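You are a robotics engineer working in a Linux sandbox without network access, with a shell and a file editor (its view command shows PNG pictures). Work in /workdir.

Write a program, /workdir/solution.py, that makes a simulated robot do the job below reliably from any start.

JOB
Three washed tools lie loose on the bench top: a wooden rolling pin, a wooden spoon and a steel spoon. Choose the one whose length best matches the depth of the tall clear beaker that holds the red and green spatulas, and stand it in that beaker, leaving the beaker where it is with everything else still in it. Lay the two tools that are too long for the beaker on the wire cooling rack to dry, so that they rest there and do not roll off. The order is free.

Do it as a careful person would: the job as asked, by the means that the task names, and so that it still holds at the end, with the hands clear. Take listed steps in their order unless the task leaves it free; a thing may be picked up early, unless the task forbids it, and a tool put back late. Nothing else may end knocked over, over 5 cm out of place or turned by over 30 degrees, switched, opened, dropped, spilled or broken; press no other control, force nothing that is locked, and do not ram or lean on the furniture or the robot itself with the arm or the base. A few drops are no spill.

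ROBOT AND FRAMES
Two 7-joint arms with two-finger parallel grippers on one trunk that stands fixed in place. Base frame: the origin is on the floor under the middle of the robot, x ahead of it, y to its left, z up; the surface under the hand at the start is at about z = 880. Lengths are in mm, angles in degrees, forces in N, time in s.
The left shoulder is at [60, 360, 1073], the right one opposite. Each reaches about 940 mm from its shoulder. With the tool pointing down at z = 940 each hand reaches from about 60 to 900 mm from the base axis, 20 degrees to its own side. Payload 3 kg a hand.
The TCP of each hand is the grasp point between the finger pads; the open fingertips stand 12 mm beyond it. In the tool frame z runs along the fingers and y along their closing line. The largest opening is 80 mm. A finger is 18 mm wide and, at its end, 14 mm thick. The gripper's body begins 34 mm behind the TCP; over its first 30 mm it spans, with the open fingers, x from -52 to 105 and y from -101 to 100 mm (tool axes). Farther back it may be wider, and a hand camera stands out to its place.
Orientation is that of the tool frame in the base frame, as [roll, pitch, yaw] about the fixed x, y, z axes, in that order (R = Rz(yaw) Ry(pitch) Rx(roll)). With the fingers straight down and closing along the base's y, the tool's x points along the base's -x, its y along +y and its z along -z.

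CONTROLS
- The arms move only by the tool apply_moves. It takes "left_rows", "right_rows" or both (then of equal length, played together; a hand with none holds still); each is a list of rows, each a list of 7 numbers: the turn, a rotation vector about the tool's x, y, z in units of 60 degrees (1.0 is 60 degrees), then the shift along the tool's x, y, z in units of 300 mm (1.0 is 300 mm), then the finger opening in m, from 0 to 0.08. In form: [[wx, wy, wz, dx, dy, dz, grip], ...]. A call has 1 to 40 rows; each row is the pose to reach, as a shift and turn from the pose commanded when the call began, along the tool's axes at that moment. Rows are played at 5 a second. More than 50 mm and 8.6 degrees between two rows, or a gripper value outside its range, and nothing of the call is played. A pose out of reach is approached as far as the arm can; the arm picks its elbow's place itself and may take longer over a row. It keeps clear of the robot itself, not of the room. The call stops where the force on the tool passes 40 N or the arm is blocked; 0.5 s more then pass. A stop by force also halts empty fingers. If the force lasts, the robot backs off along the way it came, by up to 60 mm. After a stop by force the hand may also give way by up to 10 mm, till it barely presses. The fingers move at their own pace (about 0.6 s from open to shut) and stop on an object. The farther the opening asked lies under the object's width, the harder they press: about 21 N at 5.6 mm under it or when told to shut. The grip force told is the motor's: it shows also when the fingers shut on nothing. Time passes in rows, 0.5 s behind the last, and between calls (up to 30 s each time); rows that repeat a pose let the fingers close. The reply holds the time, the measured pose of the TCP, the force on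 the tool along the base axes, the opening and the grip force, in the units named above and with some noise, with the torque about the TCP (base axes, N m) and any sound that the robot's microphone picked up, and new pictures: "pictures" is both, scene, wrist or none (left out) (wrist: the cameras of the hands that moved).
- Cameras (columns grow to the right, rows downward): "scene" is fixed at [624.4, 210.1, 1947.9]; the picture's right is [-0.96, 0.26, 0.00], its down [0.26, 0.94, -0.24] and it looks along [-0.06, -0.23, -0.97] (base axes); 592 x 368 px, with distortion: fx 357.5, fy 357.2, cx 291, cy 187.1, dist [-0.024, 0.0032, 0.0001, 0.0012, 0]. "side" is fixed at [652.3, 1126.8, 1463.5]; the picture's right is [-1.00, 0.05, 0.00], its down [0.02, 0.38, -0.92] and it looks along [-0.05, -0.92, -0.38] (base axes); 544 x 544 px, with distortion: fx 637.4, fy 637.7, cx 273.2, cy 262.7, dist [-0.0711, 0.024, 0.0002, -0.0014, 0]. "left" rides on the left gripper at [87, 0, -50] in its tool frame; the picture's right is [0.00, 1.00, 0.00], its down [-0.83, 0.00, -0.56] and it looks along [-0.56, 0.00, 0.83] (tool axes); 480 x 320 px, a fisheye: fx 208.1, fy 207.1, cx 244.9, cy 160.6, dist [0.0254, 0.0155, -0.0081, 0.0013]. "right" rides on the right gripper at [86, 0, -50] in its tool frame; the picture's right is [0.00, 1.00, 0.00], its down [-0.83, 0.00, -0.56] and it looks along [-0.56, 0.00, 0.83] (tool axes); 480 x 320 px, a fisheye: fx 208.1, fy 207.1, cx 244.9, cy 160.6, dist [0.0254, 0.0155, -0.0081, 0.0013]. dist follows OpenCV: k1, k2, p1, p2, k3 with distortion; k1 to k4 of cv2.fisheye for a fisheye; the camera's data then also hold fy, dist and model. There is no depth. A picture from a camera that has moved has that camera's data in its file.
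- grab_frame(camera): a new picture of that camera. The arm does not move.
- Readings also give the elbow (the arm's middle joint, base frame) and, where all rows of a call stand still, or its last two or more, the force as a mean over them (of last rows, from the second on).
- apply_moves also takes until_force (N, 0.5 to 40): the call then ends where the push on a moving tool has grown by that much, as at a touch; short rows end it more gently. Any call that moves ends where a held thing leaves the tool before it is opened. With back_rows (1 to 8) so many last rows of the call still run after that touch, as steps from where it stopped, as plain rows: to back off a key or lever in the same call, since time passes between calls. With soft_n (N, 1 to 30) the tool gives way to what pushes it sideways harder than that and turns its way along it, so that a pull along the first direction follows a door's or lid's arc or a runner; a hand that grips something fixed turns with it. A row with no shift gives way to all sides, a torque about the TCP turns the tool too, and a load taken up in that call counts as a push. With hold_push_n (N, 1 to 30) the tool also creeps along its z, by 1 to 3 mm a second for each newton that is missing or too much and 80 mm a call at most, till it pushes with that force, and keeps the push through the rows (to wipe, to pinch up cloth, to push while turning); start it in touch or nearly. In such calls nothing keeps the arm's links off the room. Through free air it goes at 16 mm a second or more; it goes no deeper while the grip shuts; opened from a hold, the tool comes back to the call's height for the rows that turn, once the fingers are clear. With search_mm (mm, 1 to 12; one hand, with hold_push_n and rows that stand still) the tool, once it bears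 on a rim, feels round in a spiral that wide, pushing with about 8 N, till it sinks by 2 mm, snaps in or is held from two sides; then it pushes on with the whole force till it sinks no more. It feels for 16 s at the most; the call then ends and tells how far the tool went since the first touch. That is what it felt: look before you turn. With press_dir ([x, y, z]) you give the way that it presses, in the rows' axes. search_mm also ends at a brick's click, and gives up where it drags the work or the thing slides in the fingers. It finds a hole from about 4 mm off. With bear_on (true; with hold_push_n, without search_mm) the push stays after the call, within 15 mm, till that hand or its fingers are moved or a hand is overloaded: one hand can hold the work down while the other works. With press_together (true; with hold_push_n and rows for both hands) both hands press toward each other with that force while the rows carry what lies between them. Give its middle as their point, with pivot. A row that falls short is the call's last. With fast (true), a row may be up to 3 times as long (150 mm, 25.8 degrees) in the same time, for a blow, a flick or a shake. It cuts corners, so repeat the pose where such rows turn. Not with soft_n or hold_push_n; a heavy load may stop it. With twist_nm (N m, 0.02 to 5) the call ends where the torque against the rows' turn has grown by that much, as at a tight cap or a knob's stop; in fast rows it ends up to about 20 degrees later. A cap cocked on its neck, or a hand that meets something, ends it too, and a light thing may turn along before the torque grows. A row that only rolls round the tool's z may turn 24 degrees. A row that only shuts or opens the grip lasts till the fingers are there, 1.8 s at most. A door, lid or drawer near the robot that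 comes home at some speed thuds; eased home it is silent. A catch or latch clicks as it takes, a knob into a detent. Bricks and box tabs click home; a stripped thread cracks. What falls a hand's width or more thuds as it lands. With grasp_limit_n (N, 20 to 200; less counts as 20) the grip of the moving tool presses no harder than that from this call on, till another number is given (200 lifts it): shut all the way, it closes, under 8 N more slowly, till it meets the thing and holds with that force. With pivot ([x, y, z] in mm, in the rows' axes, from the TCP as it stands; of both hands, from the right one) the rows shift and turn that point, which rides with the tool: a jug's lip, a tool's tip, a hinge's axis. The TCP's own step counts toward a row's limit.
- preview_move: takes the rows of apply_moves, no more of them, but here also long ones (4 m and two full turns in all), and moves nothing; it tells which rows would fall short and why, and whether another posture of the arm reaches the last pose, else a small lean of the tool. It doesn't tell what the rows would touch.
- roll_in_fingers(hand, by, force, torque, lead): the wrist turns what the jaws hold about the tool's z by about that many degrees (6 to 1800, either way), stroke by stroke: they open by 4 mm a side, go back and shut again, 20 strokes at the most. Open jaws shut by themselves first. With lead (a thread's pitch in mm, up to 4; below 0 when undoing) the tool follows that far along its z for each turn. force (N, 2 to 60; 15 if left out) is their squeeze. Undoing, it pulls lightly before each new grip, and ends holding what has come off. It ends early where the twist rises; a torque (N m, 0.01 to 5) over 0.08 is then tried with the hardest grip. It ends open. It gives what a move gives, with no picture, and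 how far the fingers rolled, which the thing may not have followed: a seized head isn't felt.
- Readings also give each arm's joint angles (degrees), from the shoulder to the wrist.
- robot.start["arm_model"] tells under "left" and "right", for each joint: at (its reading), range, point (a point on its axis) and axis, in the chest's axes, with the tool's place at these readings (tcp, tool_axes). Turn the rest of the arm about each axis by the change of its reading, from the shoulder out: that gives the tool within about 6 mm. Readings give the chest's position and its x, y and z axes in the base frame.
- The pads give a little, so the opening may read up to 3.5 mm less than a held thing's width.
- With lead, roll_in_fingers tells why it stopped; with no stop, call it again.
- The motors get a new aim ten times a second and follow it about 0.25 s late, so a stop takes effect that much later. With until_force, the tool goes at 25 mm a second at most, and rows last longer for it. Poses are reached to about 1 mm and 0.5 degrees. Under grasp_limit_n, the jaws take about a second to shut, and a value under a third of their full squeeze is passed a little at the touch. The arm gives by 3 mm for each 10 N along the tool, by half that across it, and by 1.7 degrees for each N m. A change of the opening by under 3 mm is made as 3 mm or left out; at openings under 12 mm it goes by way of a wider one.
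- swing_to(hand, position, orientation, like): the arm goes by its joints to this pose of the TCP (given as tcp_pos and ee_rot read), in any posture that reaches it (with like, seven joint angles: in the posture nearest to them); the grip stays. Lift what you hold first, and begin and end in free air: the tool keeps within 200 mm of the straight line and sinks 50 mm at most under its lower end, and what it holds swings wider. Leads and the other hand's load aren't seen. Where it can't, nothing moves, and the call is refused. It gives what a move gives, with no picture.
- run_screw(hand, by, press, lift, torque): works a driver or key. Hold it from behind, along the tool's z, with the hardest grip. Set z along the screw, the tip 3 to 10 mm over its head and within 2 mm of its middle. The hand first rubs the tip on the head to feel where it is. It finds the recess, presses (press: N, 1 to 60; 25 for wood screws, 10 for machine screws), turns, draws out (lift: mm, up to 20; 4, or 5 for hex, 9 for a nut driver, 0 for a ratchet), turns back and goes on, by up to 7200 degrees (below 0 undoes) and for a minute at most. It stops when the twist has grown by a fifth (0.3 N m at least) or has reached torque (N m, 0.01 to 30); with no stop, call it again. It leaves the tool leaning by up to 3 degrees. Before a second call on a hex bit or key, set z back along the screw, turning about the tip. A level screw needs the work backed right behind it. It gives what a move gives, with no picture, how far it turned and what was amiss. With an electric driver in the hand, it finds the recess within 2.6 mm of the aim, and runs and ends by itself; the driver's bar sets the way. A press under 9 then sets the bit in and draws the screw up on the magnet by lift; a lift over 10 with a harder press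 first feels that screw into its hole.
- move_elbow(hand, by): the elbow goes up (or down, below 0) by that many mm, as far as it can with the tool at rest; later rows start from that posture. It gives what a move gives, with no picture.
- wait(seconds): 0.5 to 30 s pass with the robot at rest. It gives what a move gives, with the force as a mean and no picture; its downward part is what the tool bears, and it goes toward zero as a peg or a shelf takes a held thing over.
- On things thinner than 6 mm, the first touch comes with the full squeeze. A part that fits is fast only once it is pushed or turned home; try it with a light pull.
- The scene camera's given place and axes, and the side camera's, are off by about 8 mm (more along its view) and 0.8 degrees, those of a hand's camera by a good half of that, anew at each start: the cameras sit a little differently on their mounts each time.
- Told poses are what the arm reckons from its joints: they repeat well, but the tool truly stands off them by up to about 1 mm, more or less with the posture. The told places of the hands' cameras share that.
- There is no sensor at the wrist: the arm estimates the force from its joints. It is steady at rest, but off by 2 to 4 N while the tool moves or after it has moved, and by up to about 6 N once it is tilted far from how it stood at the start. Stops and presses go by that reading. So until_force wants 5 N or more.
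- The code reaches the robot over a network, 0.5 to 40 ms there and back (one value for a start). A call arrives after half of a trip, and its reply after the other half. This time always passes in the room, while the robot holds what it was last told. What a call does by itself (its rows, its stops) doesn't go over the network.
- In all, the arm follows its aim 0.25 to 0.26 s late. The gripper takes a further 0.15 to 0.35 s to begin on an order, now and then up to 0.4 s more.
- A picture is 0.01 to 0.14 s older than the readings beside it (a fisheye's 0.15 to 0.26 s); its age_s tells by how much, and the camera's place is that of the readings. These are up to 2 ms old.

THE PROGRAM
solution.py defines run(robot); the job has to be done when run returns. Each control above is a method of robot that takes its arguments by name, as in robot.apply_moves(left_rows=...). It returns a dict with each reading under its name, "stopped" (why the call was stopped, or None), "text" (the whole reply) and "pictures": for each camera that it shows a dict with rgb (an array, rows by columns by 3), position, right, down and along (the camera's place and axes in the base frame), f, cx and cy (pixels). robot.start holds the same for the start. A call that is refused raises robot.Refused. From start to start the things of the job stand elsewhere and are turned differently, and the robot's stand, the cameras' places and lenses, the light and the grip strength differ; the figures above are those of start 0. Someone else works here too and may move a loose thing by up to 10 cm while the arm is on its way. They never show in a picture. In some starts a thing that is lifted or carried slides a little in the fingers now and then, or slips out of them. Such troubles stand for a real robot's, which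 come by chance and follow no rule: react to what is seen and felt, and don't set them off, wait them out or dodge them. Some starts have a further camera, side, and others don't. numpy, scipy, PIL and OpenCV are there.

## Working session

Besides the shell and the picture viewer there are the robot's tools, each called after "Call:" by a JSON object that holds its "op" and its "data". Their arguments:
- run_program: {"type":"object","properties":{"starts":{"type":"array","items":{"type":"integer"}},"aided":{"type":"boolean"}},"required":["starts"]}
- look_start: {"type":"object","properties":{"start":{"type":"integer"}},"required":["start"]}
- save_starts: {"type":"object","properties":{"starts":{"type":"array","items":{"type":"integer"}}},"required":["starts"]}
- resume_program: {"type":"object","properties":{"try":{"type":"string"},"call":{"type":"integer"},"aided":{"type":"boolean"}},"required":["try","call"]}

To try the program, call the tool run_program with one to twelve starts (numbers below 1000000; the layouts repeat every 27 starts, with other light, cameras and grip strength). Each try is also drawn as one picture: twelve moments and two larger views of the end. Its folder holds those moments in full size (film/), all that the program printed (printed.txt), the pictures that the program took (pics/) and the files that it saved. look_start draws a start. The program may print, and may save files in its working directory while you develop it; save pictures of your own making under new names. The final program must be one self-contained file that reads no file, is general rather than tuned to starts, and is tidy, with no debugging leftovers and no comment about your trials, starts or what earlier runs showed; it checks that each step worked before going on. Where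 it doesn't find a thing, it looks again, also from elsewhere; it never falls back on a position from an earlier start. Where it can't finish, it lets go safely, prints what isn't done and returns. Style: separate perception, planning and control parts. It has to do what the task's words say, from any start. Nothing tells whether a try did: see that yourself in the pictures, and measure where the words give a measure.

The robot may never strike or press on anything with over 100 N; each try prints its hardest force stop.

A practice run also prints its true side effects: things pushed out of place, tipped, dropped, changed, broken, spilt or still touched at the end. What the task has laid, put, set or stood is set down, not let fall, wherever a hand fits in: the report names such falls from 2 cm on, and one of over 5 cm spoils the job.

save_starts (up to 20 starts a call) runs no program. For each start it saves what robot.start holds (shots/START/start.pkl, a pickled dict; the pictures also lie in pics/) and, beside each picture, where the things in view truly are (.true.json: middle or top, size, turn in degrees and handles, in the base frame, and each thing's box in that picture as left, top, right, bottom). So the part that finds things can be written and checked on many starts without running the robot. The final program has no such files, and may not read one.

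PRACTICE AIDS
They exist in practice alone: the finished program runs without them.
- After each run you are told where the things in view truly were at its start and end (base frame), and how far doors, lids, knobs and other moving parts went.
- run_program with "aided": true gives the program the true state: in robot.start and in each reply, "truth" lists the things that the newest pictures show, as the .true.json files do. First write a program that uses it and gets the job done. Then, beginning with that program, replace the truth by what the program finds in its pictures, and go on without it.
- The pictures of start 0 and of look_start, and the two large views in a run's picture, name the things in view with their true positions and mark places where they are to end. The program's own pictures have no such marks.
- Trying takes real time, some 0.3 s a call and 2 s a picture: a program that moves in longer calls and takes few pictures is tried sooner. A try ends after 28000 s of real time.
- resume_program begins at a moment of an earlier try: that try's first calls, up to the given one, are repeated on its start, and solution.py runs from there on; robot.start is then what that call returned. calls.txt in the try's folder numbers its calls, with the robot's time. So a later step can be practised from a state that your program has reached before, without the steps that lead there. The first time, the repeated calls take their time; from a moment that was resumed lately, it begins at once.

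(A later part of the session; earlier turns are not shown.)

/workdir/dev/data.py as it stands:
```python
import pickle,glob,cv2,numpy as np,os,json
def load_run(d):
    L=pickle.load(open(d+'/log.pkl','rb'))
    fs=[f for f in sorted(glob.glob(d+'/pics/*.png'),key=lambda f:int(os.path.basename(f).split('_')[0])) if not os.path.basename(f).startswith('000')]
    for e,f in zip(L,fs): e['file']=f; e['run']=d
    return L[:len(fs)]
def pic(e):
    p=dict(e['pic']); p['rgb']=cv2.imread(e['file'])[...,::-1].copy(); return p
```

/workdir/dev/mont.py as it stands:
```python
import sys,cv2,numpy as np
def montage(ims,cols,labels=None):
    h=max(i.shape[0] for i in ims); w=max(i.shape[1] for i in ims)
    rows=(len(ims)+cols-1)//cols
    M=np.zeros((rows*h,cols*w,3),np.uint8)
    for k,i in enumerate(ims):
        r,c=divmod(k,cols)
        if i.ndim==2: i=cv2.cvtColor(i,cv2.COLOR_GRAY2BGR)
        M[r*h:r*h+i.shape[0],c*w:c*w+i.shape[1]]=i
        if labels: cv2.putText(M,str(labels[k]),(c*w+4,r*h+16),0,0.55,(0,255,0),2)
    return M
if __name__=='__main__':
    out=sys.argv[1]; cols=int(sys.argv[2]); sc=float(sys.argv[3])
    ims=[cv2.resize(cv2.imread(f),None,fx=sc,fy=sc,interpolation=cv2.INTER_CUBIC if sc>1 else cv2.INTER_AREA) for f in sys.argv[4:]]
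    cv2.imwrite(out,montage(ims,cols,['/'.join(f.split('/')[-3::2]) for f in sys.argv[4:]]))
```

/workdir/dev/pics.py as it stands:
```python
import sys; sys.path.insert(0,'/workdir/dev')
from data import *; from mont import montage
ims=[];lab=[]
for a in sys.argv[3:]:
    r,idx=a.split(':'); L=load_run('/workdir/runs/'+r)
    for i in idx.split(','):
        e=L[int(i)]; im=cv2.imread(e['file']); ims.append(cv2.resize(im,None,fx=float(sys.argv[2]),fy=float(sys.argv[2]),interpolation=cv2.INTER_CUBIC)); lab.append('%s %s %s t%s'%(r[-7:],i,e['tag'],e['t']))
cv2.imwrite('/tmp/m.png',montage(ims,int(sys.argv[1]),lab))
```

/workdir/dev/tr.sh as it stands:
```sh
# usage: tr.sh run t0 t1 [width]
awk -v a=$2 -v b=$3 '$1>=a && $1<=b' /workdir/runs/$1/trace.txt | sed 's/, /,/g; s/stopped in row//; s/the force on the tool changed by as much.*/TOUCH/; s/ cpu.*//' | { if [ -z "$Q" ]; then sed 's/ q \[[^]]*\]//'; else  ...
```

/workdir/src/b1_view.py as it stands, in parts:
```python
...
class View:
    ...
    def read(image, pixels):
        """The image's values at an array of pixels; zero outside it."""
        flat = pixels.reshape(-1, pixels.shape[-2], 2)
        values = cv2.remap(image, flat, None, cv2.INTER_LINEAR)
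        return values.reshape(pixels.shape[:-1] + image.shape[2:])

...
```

Call:
{"op": "run_program", "data": {"starts": [12,19,22,23], "aided": true}}

```text
start 12: the program ran to its end; ended at 895 s after 341 calls; force stops 0; side effects: none; picture: runs/018_start12/film.png
truly, at the start (base frame, mm): spoon middle [303.0, -86.0, 889.0], turned 68.0 degrees; beaker top [890.0, 353.0, 884.0], turned -90.0 degrees; rolling pin middle [407.0, -371.0, 908.0], turned 3.0 degrees; rack top [732.0, -61.0, 898.0], turned 156.0 degrees; wooden spoon middle [400.0, -13.0, 888.0], turned -90.0 degrees; raw croissant middle [686.0, 248.0, 908.0]; raw croissant middle [476.0, 264.0, 907.0]; raw croissant middle [573.0, 371.0, 908.0]; spatula middle [866.0, 385.0, 1008.0], turned -60.0 degrees; large baking tray middle [487.0, 389.0, 893.0], turned 1.0 degrees; stiff baking liner middle [487.0, 389.0, 882.0], turned 1.0 degrees; spatula middle [911.0, 320.0, 1008.0], turned 122.0 degrees; tool beaker middle [890.0, 353.0, 966.0], turned -90.0 degrees; raw croissant middle [410.0, 394.0, 909.0]; cooling rack middle [732.0, -61.0, 889.0], turned 156.0 degrees; bowl scraper middle [891.0, 352.0, 938.0], turned 32.0 degrees
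truly, at the end (base frame, mm): spoon middle [545.0, 77.0, 910.0], turned -90.0 degrees; beaker top [890.0, 353.0, 884.0], turned -90.0 degrees; rolling pin middle [774.0, -69.0, 926.0], turned -23.0 degrees; rack top [732.0, -61.0, 898.0], turned 156.0 degrees; wooden spoon middle [694.0, -145.0, 906.0], turned 156.0 degrees; raw croissant middle [573.0, 371.0, 908.0]; raw croissant middle [503.0, 510.0, 907.0]; raw croissant middle [476.0, 264.0, 907.0]; large baking tray middle [487.0, 389.0, 893.0], turned 1.0 degrees; raw croissant middle [410.0, 394.0, 909.0]; stiff baking liner middle [487.0, 389.0, 882.0], turned 1.0 degrees; raw croissant middle [665.0, 514.0, 911.0]; raw croissant middle [686.0, 248.0, 908.0]; spatula middle [866.0, 385.0, 1008.0], turned -60.0 degrees
truly, parts that move: oven temperature dial turns from 0 (shut) to 260 (open) degrees: 0 at the start, 0 to 0 on the way, 0 at the end
Setback: test drop at [595, 28, 1184]
Setback: test drop at [552, -20, 1168]
Setback: the steel spoon is not where it seemed to be
Setback: no grasp on the steel spoon is in reach
Setback: no grasp on the steel spoon is in reach
Setback: no grasp on the steel spoon is in reach
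Setback: no grasp on the steel spoon is in reach
Not done: the steel spoon is not known to be in its place.
time 895.1

start 19: the program ran to its end; ended at 725 s after 287 calls; force stops 0; side effects: none; picture: runs/018_start19/film.png
truly, at the start (base frame, mm): spoon middle [287.0, -28.0, 889.0], turned 54.0 degrees; beaker top [890.0, 353.0, 884.0], turned -90.0 degrees; rolling pin middle [366.0, -288.0, 908.0], turned -179.0 degrees; rack top [850.0, -112.0, 898.0], turned 93.0 degrees; wooden spoon middle [472.0, -5.0, 888.0], turned 104.0 degrees; raw croissant middle [476.0, 264.0, 907.0]; raw croissant middle [686.0, 248.0, 908.0]; raw croissant middle [573.0, 371.0, 908.0]; large baking tray middle [486.0, 389.0, 893.0], turned 1.0 degrees; stiff baking liner middle [486.0, 389.0, 882.0], turned 1.0 degrees; raw croissant middle [410.0, 395.0, 909.0]; raw croissant middle [503.0, 510.0, 907.0]; spatula middle [866.0, 385.0, 1008.0], turned -60.0 degrees; raw croissant middle [664.0, 514.0, 911.0]; spatula middle [911.0, 320.0, 1008.0], turned 122.0 degrees; tool beaker middle [890.0, 353.0, 966.0], turned -90.0 degrees
truly, at the end (base frame, mm): spoon middle [359.0, -112.0, 889.0], turned -16.0 degrees; beaker top [890.0, 353.0, 884.0], turned -90.0 degrees; rolling pin middle [864.0, -109.0, 926.0], turned -87.0 degrees; rack top [850.0, -112.0, 898.0], turned 93.0 degrees; wooden spoon middle [771.0, -113.0, 906.0], turned 93.0 degrees; raw croissant middle [573.0, 371.0, 908.0]; raw croissant middle [503.0, 510.0, 907.0]; raw croissant middle [476.0, 264.0, 907.0]; large baking tray middle [486.0, 389.0, 893.0], turned 1.0 degrees; raw croissant middle [410.0, 395.0, 909.0]; stiff baking liner middle [486.0, 389.0,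 882.0], turned 1.0 degrees; raw croissant middle [664.0, 514.0, 911.0]; raw croissant middle [686.0, 248.0, 908.0]; spatula middle [866.0, 385.0, 1008.0], turned -60.0 degrees
truly, parts that move: oven temperature dial turns from 0 (shut) to 260 (open) degrees: 0 at the start, 0 to 0 on the way, 0 at the end
Setback: the steel spoon is not where it seemed to be
Setback: no grasp on the steel spoon is in reach
Setback: no grasp on the steel spoon is in reach
Setback: no grasp on the steel spoon is in reach
Setback: no grasp on the steel spoon is in reach
Setback: no grasp on the steel spoon is in reach
Not done: the steel spoon is not known to be in its place.
time 724.7

start 22: the program ran to its end; ended at 783 s after 410 calls; force stops 0; side effects: none; picture: runs/018_start22/film.png
truly, at the start (base frame, mm): spoon middle [550.0, -33.0, 889.0], turned 16.0 degrees; beaker top [890.0, 253.0, 884.0], turned -90.0 degrees; rolling pin middle [545.0, -372.0, 908.0], turned 90.0 degrees; rack top [726.0, -298.0, 898.0], turned -88.0 degrees; wooden spoon middle [370.0, -164.0, 888.0], turned 83.0 degrees; raw croissant middle [686.0, 148.0, 908.0]; raw croissant middle [573.0, 271.0, 908.0]; raw croissant middle [476.0, 164.0, 907.0]; cooling rack middle [726.0, -298.0, 889.0], turned -88.0 degrees; spatula middle [866.0, 285.0, 1008.0], turned -60.0 degrees; large baking tray middle [486.0, 289.0, 893.0], turned 1.0 degrees; stiff baking liner middle [486.0, 289.0, 882.0], turned 1.0 degrees; spatula middle [911.0, 220.0, 1008.0], turned 122.0 degrees; tool beaker middle [890.0, 253.0, 966.0], turned -90.0 degrees; bowl scraper middle [891.0, 252.0, 938.0], turned 32.0 degrees; raw croissant middle [410.0, 295.0, 909.0]
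truly, at the end (base frame, mm): spoon middle [868.0, 234.0, 977.0], turned 33.0 degrees; beaker top [890.0, 253.0, 884.0], turned -90.0 degrees; rolling pin middle [736.0, -289.0, 926.0], turned 92.0 degrees; rack top [726.0, -298.0, 898.0], turned -88.0 degrees; wooden spoon middle [636.0, -293.0, 906.0], turned 92.0 degrees; cooling rack middle [726.0, -298.0, 889.0], turned -88.0 degrees; raw croissant middle [573.0, 271.0, 908.0]; raw croissant middle [503.0, 410.0, 907.0]; large baking tray middle [487.0, 289.0, 893.0], turned 1.0 degrees; raw croissant middle [410.0, 295.0, 909.0]; raw croissant middle [476.0, 164.0, 907.0]; stiff baking liner middle [487.0, 289.0, 882.0], turned 1.0 degrees; raw croissant middle [665.0, 414.0, 911.0]; raw croissant middle [686.0, 148.0, 908.0]; spatula middle [866.0, 285.0, 1008.0], turned -60.0 degrees
Setback: test drop at [592, -61, 1183]
Setback: test drop at [550, -110, 1164]
Setback: test drop at [629, -17, 1185]
time 782.8

start 23: the program ran to its end; ended at 1426 s after 656 calls; force stops 0; side effects: none; picture: runs/018_start23/film.png
truly, at the start (base frame, mm): spoon middle [500.0, 5.0, 889.0], turned -90.0 degrees; beaker top [940.0, 303.0, 884.0], turned -90.0 degrees; rolling pin middle [312.0, -296.0, 908.0], turned -88.0 degrees; rack top [794.0, -115.0, 898.0], turned 155.0 degrees; wooden spoon middle [450.0, -63.0, 888.0], turned -90.0 degrees; raw croissant middle [526.0, 214.0, 907.0]; raw croissant middle [736.0, 198.0, 908.0]; raw croissant middle [623.0, 321.0, 908.0]; large baking tray middle [537.0, 339.0, 893.0], turned 1.0 degrees; raw croissant middle [460.0, 344.0, 909.0]; stiff baking liner middle [537.0, 339.0, 882.0], turned 1.0 degrees; cooling rack middle [794.0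, -115.0, 889.0], turned 155.0 degrees; raw croissant middle [553.0, 460.0, 907.0]; spatula middle [916.0, 335.0, 1008.0], turned -60.0 degrees
truly, at the end (base frame, mm): spoon middle [602.0, 103.0, 905.0], turned -61.0 degrees; beaker top [940.0, 303.0, 884.0], turned -90.0 degrees; rolling pin middle [779.0, -106.0, 926.0], turned -27.0 degrees; rack top [794.0, -115.0, 898.0], turned 155.0 degrees; wooden spoon middle [754.0, -184.0, 906.0], turned -25.0 degrees; raw croissant middle [623.0, 321.0, 908.0]; raw croissant middle [460.0, 344.0, 909.0]; raw croissant middle [526.0, 214.0, 907.0]; large baking tray middle [537.0, 339.0, 893.0], turned 1.0 degrees; raw croissant middle [553.0, 460.0, 907.0]; stiff baking liner middle [537.0, 339.0, 882.0], turned 1.0 degrees; raw croissant middle [715.0, 464.0, 911.0]; raw croissant middle [736.0, 198.0, 908.0]
truly, parts that move: oven temperature dial turns from 0 (shut) to 260 (open) degrees: 0 at the start, 0 to 0 on the way, 0 at the end
Setback: the steel spoon is not where it seemed to be
Setback: 94.2 hand_over the held thing left the tool
Setback: 139.6 hand_over the held thing left the tool
Setback: the rolling pin does not keep still
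Setback: the rolling pin does not keep still
Setback: the rolling pin does not keep still
Setback: test drop at [605, -20, 1183]
Setback: test drop at [557, -61, 1166]
Setback: test drop at [647, 22, 1189]
Setback: 960.9 carry the held thing left the tool
Setback: the steel spoon does not keep still
Setback: the steel spoon does not keep still
Setback: the steel spoon is not where it seemed to be
Setback: the steel spoon is not where it seemed to be
Setback: no grasp on the steel spoon is in reach
Not done: the steel spoon is not known to be in its place.
time 1425.8
```

```bash
cd /workdir; sh dev/tr.sh 018_start19 0 800 150 | grep -v -E " L | rack |survey|overlook|go_home|carry|withdraw" | sed -n '12,75p' | cut -c1-150
```

```text
13.8 E measure_beaker True [890.5,353.6,1052.0] r 54.1 az 37.1 s 0.64 err [0.5,0.6]
21.0 E tools True rol [365,-290,880] yaw 2 p 0 s 0.82 err [1.3,1.8,0.8] | woo [468,-5,880] yaw 104 p 0 s 0.92 err [1.4,4.2,-0.3] | ste [285,-30,880] y
21.0 X reachable_grasp r [288,-26,894] 237 0 0
21.0 X reachable_grasp r [288,-26,895] 237 -10 0
21.0 X reachable_grasp r [289,-26,895] 237 10 0
21.0 X reachable_grasp r [294,-17,896] 237 -20 0
36.0 M inspect r [288,-26,1014] 57 -12 0 e [1,0,-2] F [1,1,1] w 33.8 
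36.0 E track ste moved 3.3 [288,-28,880] yaw 54 p 0 s 0.55 err [0.4,-0.8,0.1]
38.0 M aim r [291,-24,936] 54 0 0 e [0,1,0] F [2,1,0] w 33.8 
38.0 E track ste moved 0.8 [287,-30,880] yaw 54 p 0 s 0.57 err [-1.8,-1.3,0.5]
39.1 M pick r [291,-24,928] 54 0 0 e [-1,0,0] F [1,0,1] w 33.8 
41.0 M pick r [291,-24,900] 54 0 0 e [0,0,0] F [2,0,0] w 33.8 
42.6 M pick r [291,-24,894] 54 0 0 e [1,0,0] F [2,1,0] w 33.8 
44.3 G r 0.0 w 6.0
50.2 M set_down r [365,-113,898] -15 0 0 e [-1,0,0] F [2,0,-1] w 6.0 
51.8 M set_down r [365,-113,880] -15 0 0 e [1,1,14] F [2,1,0] w 6.0  6 (right hand): TOUCH
52.8 M set_down r [366,-112,894] -15 0 0 e [-1,-1,0] F [3,2,0] w 6.0 
54.5 G r 22.0 w 22.1
65.2 E tools True rol [365,-290,880] yaw 2 p 0 s 0.82 err [1.5,1.5,0.9] | woo [468,-4,880] yaw 104 p 0 s 0.90 err [1.5,3.5,-0.2] | ste [363,-115,880] 
84.6 M inspect r [369,-116,1014] 166 -12 0 e [-1,-1,1] F [2,0,-1] w 33.5 
84.6 E track ste moved 4.2 [365,-112,880] yaw 345 p 0 s 0.74 err [5.1,0.8,0.1]
86.8 M aim r [370,-113,936] 165 0 0 e [1,0,-1] F [2,0,0] w 33.5 
86.8 E track ste moved inf [365,-112,880] yaw 345 p 0 s 0.74 err [24.8,78.9,-4.9]
89.1 M aim r [370,-113,1006] 165 0 0 e [0,0,0] F [3,1,-1] w 33.5 
90.4 M inspect r [370,-113,1014] 165 -12 0 e [0,0,0] F [2,0,-2] w 33.5 
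90.4 E track ste moved inf [365,-112,880] yaw 345 p 0 s 0.74 err [24.8,78.9,-4.9]
92.7 M inspect r [370,-113,1014] 165 0 0 e [0,0,0] F [1,-1,-2] w 33.5 
92.7 E track ste moved inf [365,-112,880] yaw 345 p 0 s 0.74 err [24.8,78.9,-4.9]
94.8 M inspect r [370,-113,1014] 165 0 0 e [0,0,0] F [1,-1,-2] w 33.5 
94.8 E track ste moved inf [365,-112,880] yaw 345 p 0 s 0.74 err [24.8,78.9,-4.9]
108.7 S r [335,-122,1260] [17,-34,16,121,11,95,30] w 80.1
116.0 E tools True rol [365,-289,880] yaw 2 p 0 s 0.83 err [1.1,1.4,0.8] | woo [468,-6,880] yaw 104 p 0 s 0.94 err [-0.5,4.0,0.2] | ste [329,-188,880]
135.8 M inspect r [335,-188,1017] -6 -12 0 e [1,-1,1] F [2,2,0] w 34.3 
135.8 E track ste moved 3.9 [328,-186,880] yaw 351 p 0 s 0.61 err [1.0,-1.1,1.0]
138.3 M aim r [334,-181,939] -9 0 -8 e [-1,0,0] F [2,1,1] w 34.3 
138.3 E track ste moved 2.5 [327,-185,880] yaw 352 p 0 s 0.44 err [0.0,0.4,1.9]
140.4 M pick r [334,-180,931] -8 0 -8 e [1,0,0] F [3,0,0] w 34.3 
142.3 M pick r [334,-184,904] -8 0 -8 e [0,0,0] F [3,2,1] w 34.3 
144.1 M pick r [334,-185,898] -8 0 -8 e [0,0,0] F [2,2,0] w 34.3 
145.8 G r 0.0 w 5.7
152.1 M set_down r [365,-113,903] -15 0 0 e [0,0,0] F [1,0,-2] w 5.7 
153.7 M set_down r [365,-113,884] -15 0 0 e [0,0,14] F [1,1,1] w 5.7  5 (right hand): TOUCH
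154.6 M set_down r [365,-112,898] -15 0 0 e [0,0,0] F [2,1,0] w 5.7 
156.4 G r 22.0 w 21.6
166.9 E tools True rol [364,-289,880] yaw 2 p 0 s 0.82 err [1.6,1.4,0.6] | woo [468,-5,880] yaw 104 p 0 s 0.92 err [1.1,3.9,-0.2] | ste [363,-115,880]
184.0 M inspect r [324,-291,1056] 2 -12 0 e [-1,1,0] F [2,1,-1] w 80.1 
184.0 E track rol moved 2.1 [363,-288,880] yaw 2 p 0 s 0.77 err [2.7,-0.4,1.0]
186.2 M aim r [313,-289,986] 2 -6 0 e [0,0,0] F [3,1,0] w 80.1 
186.2 E track rol moved 0.8 [364,-288,880] yaw 2 p 0 s 0.58 err [2.2,0.2,0.8]
189.8 M pick r [363,-288,978] 2 0 0 e [0,0,0] F [0,0,-1] w 80.1 
193.2 M pick r [363,-288,912] 2 0 0 e [0,0,1] F [2,1,1] w 80.1 
194.7 M pick r [363,-288,906] 2 0 0 e [0,0,-1] F [1,1,1] w 80.1 
196.6 G r 0.0 w 55.4
217.0 M set_down r [856,-111,930] 93 0 -14 e [0,0,0] F [2,-1,-4] w 55.4 
219.0 M set_down r [856,-111,910] 93 0 -14 e [0,0,13] F [1,1,-4] w 55.4  8 (right hand): TOUCH
220.0 M set_down r [857,-111,924] 94 0 -14 e [0,0,-1] F [1,1,-6] w 55.4 
222.7 G r 68.0 w 68.9
251.5 E tools False rol [860,-109,898] yaw 94 p 0 s 0.71 err [-0.2,-4.4,1.0] | woo [468,-7,880] yaw 104 p 0 s 0.94 err [-1.4,4.0,0.4] | ste [359,-115,
275.6 E tools False rol [860,-109,898] yaw 94 p 0 s 0.71 err [-0.2,-4.4,1.0] | woo [468,-7,880] yaw 104 p 0 s 0.94 err [-1.4,4.0,0.4] | ste [359,-115,
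284.5 E tools False rol [860,-109,898] yaw 94 p 0 s 0.71 err [-0.2,-4.4,1.0] | woo [468,-7,880] yaw 104 p 0 s 0.94 err [-1.4,4.0,0.4] | ste [359,-115,
284.5 E tools False rol [860,-109,898] yaw 94 p 0 s 0.71 err [-0.2,-4.4,1.0] | woo [468,-7,880] yaw 104 p 0 s 0.94 err [-1.4,4.0,0.4] | ste [359,-115,
284.5 E dropped [889,-240,913] yaw 271 p -14 s 0.45 err [544.2,23.3,-73.3] T [[359.0,-112.0,889.0],-16.0,4]
309.4 M inspect r [466,8,1047] 104 -12 0 e [0,1,-1] F [3,1,-2] w 40.0 
309.4 E track woo moved 4.8 [473,-7,880] yaw 104 p 0 s 0.88 err [-2.6,-0.7,0.5]
```

```bash
cd /workdir && sh dev/tr.sh 018_start23 140 330 170 | grep -E " E (track|tools)| M (inspect|aim)" | head -40; grep -E "track ste|dropped|DROP|G r 0" runs/018_start23/trace.txt | sed 's/, /,/g; s/ cpu.*//' | awk '$1>830' | cut -c1-140 | head -40
```

```text
151.5 E tools False rol [308,-294,880] yaw 91 p 0 s 0.86 err [-1.9,-3.8,-0.6] | woo [444,-62,880] yaw 270 p 0 s 0.91 err [-0.6,-5.5,0.4] | ste [188,-50,880] yaw 274 p 0 s
165.0 E tools False rol [308,-294,880] yaw 91 p 0 s 0.86 err [-1.9,-3.8,-0.6] | woo [444,-62,880] yaw 270 p 0 s 0.91 err [-0.6,-5.5,0.4] | ste [542,-4,880] yaw 274 p 0 s 
171.2 E tools False rol [308,-294,880] yaw 91 p 0 s 0.86 err [-1.9,-3.8,-0.6] | woo [444,-62,880] yaw 270 p 0 s 0.91 err [-0.6,-5.5,0.4] | ste [542,-4,880] yaw 274 p 0 s 
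179.0 E tools False rol [308,-294,880] yaw 91 p 0 s 0.86 err [-1.9,-3.8,-0.6] | woo [444,-62,880] yaw 270 p 0 s 0.91 err [-0.6,-5.5,0.4] | ste [542,-4,880] yaw 274 p 0 s 
188.3 E tools False rol [308,-294,880] yaw 91 p 0 s 0.86 err [-1.9,-3.8,-0.6] | woo [444,-62,880] yaw 270 p 0 s 0.91 err [-0.6,-5.5,0.4] | ste [542,-4,880] yaw 274 p 0 s 
196.5 E tools True rol [308,-294,880] yaw 91 p 0 s 0.86 err [-1.9,-3.8,-0.6] | woo [444,-62,880] yaw 270 p 0 s 0.91 err [-0.6,-5.5,0.4] | ste [539,-5,880] yaw 274 p 0 s 0
204.7 M inspect r [311,-334,1052] 91 -12 0 e [1,-1,-1] F [1,0,0] w 80.0 
204.7 E track rol moved 3.6 [311,-298,880] yaw 91 p 0 s 0.86 err [2.0,-0.7,-1.1]
207.0 M aim r [344,-347,986] 91 -6 22 e [0,0,0] F [0,1,0] w 80.0 
207.0 E track rol moved 22.6 [311,-335,880] yaw 90 p 0 s 0.70 err [39.1,-2.2,-1.5]
210.3 M aim r [370,-339,1051] 91 -6 22 e [0,0,1] F [-1,1,-1] w 80.0 
212.2 M inspect r [314,-375,1052] 90 -12 0 e [0,0,0] F [1,0,2] w 80.0 
212.2 E track rol moved 22.4 [311,-299,880] yaw 91 p 0 s 0.78 err [2.6,-0.8,-0.7]
215.7 M inspect r [314,-339,1052] 91 -12 0 e [0,0,0] F [0,0,1] w 80.0 
215.7 E track rol moved 0.7 [311,-298,880] yaw 91 p 0 s 0.85 err [1.6,-1.5,-0.7]
218.0 M aim r [343,-347,986] 91 -6 22 e [1,-1,0] F [-1,2,1] w 80.0 
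218.0 E track rol moved 23.8 [312,-335,880] yaw 90 p 0 s 0.67 err [39.5,-1.5,-1.6]
221.2 M aim r [369,-339,1051] 91 -6 22 e [-1,1,0] F [1,0,1] w 80.0 
223.1 M inspect r [314,-375,1052] 90 -12 0 e [0,-1,0] F [0,2,-1] w 80.0 
223.1 E track rol moved 21.8 [311,-300,880] yaw 91 p 0 s 0.70 err [3.6,-0.9,-0.6]
235.4 E tools False rol [309,-295,880] yaw 91 p 0 s 0.87 err [-1.3,-3.1,-0.7] | woo [445,-62,880] yaw 271 p 0 s 0.91 err [-0.6,-5.3,0.6] | ste [188,-48,880] yaw 273 p 0 s
250.2 E tools False rol [309,-295,880] yaw 91 p 0 s 0.87 err [-1.3,-3.1,-0.7] | woo [445,-62,880] yaw 271 p 0 s 0.91 err [-0.6,-5.3,0.6] | ste [541,-4,880] yaw 273 p 0 s 
256.3 E tools False rol [309,-295,880] yaw 91 p 0 s 0.87 err [-1.3,-3.1,-0.7] | woo [445,-62,880] yaw 271 p 0 s 0.91 err [-0.6,-5.3,0.6] | ste [541,-4,880] yaw 273 p 0 s 
263.6 E tools False rol [309,-295,880] yaw 91 p 0 s 0.87 err [-1.3,-3.1,-0.7] | woo [445,-62,880] yaw 271 p 0 s 0.91 err [-0.6,-5.3,0.6] | ste [541,-4,880] yaw 273 p 0 s 
272.2 E tools False rol [309,-295,880] yaw 91 p 0 s 0.87 err [-1.3,-3.1,-0.7] | woo [445,-62,880] yaw 271 p 0 s 0.91 err [-0.6,-5.3,0.6] | ste [541,-4,880] yaw 273 p 0 s 
280.6 E tools True rol [309,-295,880] yaw 91 p 0 s 0.87 err [-1.3,-3.1,-0.7] | woo [445,-62,880] yaw 271 p 0 s 0.91 err [-0.6,-5.3,0.6] | ste [538,-5,880] yaw 275 p 0 s 0
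291.7 M inspect r [312,-335,1052] 91 -12 0 e [0,0,0] F [-1,0,1] w 80.0 
291.7 E track rol moved 2.6 [311,-298,880] yaw 91 p 0 s 0.86 err [2.0,-0.9,-1.0]
294.0 M aim r [344,-347,986] 91 -6 22 e [0,0,-1] F [0,0,2] w 80.0 
294.0 E track rol moved 22.1 [311,-335,880] yaw 91 p 0 s 0.67 err [38.7,-2.1,-1.4]
297.2 M aim r [370,-339,1051] 91 -6 22 e [0,0,0] F [1,1,0] w 80.0 
299.2 M inspect r [314,-375,1052] 91 -12 0 e [0,0,0] F [1,0,1] w 80.0 
299.2 E track rol moved 21.6 [311,-299,880] yaw 91 p 0 s 0.75 err [2.9,-0.7,-0.7]
302.6 M inspect r [314,-339,1052] 91 -12 0 e [-1,0,-1] F [-1,0,0] w 80.0 
302.6 E track rol moved 0.4 [311,-297,880] yaw 91 p 0 s 0.85 err [1.2,-1.1,-0.7]
304.9 M aim r [344,-347,986] 91 -6 22 e [0,1,0] F [-1,0,0] w 80.0 
304.9 E track rol moved 22.0 [312,-334,880] yaw 91 p 0 s 0.69 err [37.6,-1.7,-1.4]
308.1 M aim r [370,-338,1051] 91 -6 22 e [0,0,0] F [-1,1,0] w 80.0 
310.1 M inspect r [314,-374,1052] 91 -12 0 e [0,-1,0] F [0,0,2] w 80.0 
310.1 E track rol moved 19.3 [311,-300,880] yaw 91 p 0 s 0.73 err [4.1,-0.9,-0.7]
832.0 DROP [647,22,1189]
898.2 E dropped [602,105,903] yaw 299 p -4 s 0.44 err [-1.8,1.4,-0.5] T [[602.0,103.0,905.0],-61.0,3]
943.6 G r 0.0 w 55.5
1005.2 E dropped [602,105,903] yaw 298 p -4 s 0.47 err [-1.6,0.9,-0.8] T [[602.0,103.0,905.0],-61.0,3]
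1024.7 E track ste moved 2.3 [602,102,903] yaw 297 p -4 s 0.41 err [1.2,-0.4,-1.8]
1027.0 E track ste moved inf [602,102,903] yaw 297 p -4 s 0.41 err [1.2,-0.4,-1.8]
1030.5 E track ste moved 2.0 [603,101,903] yaw 299 p -4 s 0.41 err [2.0,-0.4,0.2]
1033.2 E track ste moved inf [603,101,903] yaw 299 p -4 s 0.41 err [2.0,-0.4,0.2]
1037.0 E track ste moved inf [603,101,903] yaw 299 p -4 s 0.41 err [2.0,-0.4,0.2]
1038.9 E track ste moved inf [603,101,903] yaw 299 p -4 s 0.41 err [2.0,-0.4,0.2]
1041.1 E track ste moved 1.1 [604,98,903] yaw 299 p -4 s 0.43 err [5.4,-1.3,0.4]
1043.4 E track ste moved inf [604,98,903] yaw 299 p -4 s 0.43 err [5.4,-1.3,0.4]
1101.2 E dropped [602,105,903] yaw 298 p -4 s 0.47 err [-1.4,1.0,-0.6] T [[602.0,103.0,905.0],-61.0,3]
1123.2 E track ste moved inf [602,105,903] yaw 298 p -4 s 0.47 err [-1.4,1.0,-0.6]
1125.5 E track ste moved inf [602,105,903] yaw 298 p -4 s 0.47 err [-1.4,1.0,-0.6]
1127.7 E track ste moved 2.2 [604,98,903] yaw 299 p -4 s 0.43 err [5.6,-0.7,-0.0]
1129.9 E track ste moved inf [604,98,903] yaw 299 p -4 s 0.43 err [5.6,-0.7,-0.0]
1133.6 E track ste moved inf [604,98,903] yaw 299 p -4 s 0.43 err [5.6,-0.7,-0.0]
1135.8 E track ste moved 0.6 [602,100,903] yaw 299 p -4 s 0.40 err [2.3,-1.1,0.2]
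1138.3 E track ste moved inf [602,100,903] yaw 299 p -4 s 0.40 err [2.3,-1.1,0.2]
1142.2 E track ste moved inf [602,100,903] yaw 299 p -4 s 0.40 err [2.3,-1.1,0.2]
1144.6 E track ste moved inf [602,100,903] yaw 299 p -4 s 0.40 err [2.3,-1.1,0.2]
1146.9 E track ste moved 0.7 [602,100,903] yaw 300 p -4 s 0.40 err [2.9,-1.2,0.7]
1149.5 E track ste moved inf [602,100,903] yaw 300 p -4 s 0.40 err [2.9,-1.2,0.7]
1211.0 E dropped [603,104,903] yaw 299 p -4 s 0.46 err [-0.6,1.1,-0.4] T [[602.0,103.0,905.0],-61.0,3]
1245.1 E track ste moved inf [603,104,903] yaw 299 p -4 s 0.46 err [-0.6,1.1,-0.4]
1247.3 E track ste moved inf [603,104,903] yaw 299 p -4 s 0.46 err [-0.6,1.1,-0.4]
1249.7 E track ste moved 2.4 [604,98,903] yaw 299 p -4 s 0.44 err [5.1,-1.0,-0.2]
1252.2 E track ste moved inf [604,98,903] yaw 299 p -4 s 0.44 err [5.1,-1.0,-0.2]
1255.8 E track ste moved inf [604,98,903] yaw 299 p -4 s 0.44 err [5.1,-1.0,-0.2]
1258.2 E track ste moved inf [604,98,903] yaw 299 p -4 s 0.44 err [5.1,-1.0,-0.2]
1260.3 E track ste moved inf [604,98,903] yaw 299 p -4 s 0.44 err [5.1,-1.0,-0.2]
1317.0 E dropped [603,104,903] yaw 299 p -4 s 0.39 err [-0.8,1.2,-0.0] T [[602.0,103.0,905.0],-61.0,3]
1340.0 E track ste moved inf [603,104,903] yaw 299 p -4 s 0.39 err [-0.8,1.2,-0.0]
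1342.2 E track ste moved inf [603,104,903] yaw 299 p -4 s 0.39 err [-0.8,1.2,-0.0]
1344.6 E track ste moved inf [603,104,903] yaw 299 p -4 s 0.39 err [-0.8,1.2,-0.0]
1393.2 E dropped [901,-151,911] yaw 325 p -10 s 0.37 err [367.0,137.9,26.4] T [[602.0,103.0,905.0],-61.0,3]
```

```bash
cd /workdir && grep -E "track ste|dropped|DROP|G r 0| X " runs/018_start12/trace.txt | sed 's/, /,/g; s/ cpu.*//' | awk '$1>250' | cut -c1-140 | awk '/ X /{n++; if(n>3)next; print; next}{n=0;print}' | tail -32; python3 - <<'E'
exec(open('/workdir/dev/lib.py').read())
for r,t0,t1 in (('018_start23',200,208),('018_start23',1020,1045),('018_start12',400,600)):
    L=load_run('/workdir/runs/'+r); print(r,[(i,e['tag'],e['t']) for i,e in enumerate(L) if t0<e['t']<t1 and e['tag']!='survey'])
E
```

```text
257.7 E track ste moved inf [592,109,902] yaw 267 p -3 s 0.41 err [5.8,-0.7,-0.7]
260.0 E track ste moved 3.3 [595,113,902] yaw 267 p -3 s 0.40 err [1.5,1.8,-1.5]
262.7 E track ste moved 0.8 [594,110,902] yaw 267 p -3 s 0.43 err [4.5,1.4,-1.0]
270.1 G r 0.0 w 5.5
294.2 DROP [552,-20,1168]
355.8 E dropped [544,79,902] yaw 269 p -3 s 0.44 err [-1.6,-1.3,-1.2] T [[545.0,77.0,910.0],-90.0,18]
388.2 G r 0.0 w 55.4
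464.6 E dropped [543,82,902] yaw 267 p -3 s 0.40 err [-5.4,-2.2,-2.8] T [[545.0,77.0,910.0],-90.0,18]
493.2 G r 0.0 w 10.0
567.7 E dropped [543,61,900] yaw 87 p -15 s 0.41 err [16.5,-2.4,176.6] T [[545.0,77.0,910.0],-90.0,18]
592.9 E track ste moved inf [543,61,900] yaw 87 p -15 s 0.41 err [16.5,-2.4,176.6]
594.3 E track ste moved inf [543,61,900] yaw 87 p -15 s 0.41 err [16.5,-2.4,176.6]
595.8 E track ste moved inf [543,61,900] yaw 87 p -15 s 0.41 err [16.5,-2.4,176.6]
652.4 E dropped [880,-85,906] yaw 339 p -10 s 0.38 err [161.6,335.4,69.4] T [[545.0,77.0,910.0],-90.0,18]
724.6 E dropped [890,-85,898] yaw 341 p -13 s 0.42 err [161.6,344.7,71.2] T [[545.0,77.0,910.0],-90.0,18]
799.1 E dropped [894,-86,900] yaw 342 p -15 s 0.37 err [163.4,348.6,71.7] T [[545.0,77.0,910.0],-90.0,18]
871.9 E dropped [881,-85,907] yaw 339 p -11 s 0.39 err [161.5,336.1,69.4] T [[545.0,77.0,910.0],-90.0,18]
018_start23 [(36, 'inspect', 204.7), (37, 'aim', 207.0)]
018_start23 [(131, 'inspect', 1024.7), (132, 'aim', 1027.0), (133, 'inspect', 1030.5), (134, 'aim', 1033.2), (135, 'inspect', 1037.0), (136, 'inspect', 1038.9), (137, 'inspect', 1041.1), (138, 'aim', 1043.4)]
018_start12 [(53, 'inspect', 484.1), (54, 'aim', 486.9), (63, 'inspect', 592.9), (64, 'inspect', 594.3), (65, 'inspect', 595.8)]
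```

```bash
cd /workdir && python3 dev/pics.py 3 1.0 018_start23:36,37,131,132 018_start12:63,65
```

```text
(no output)
```

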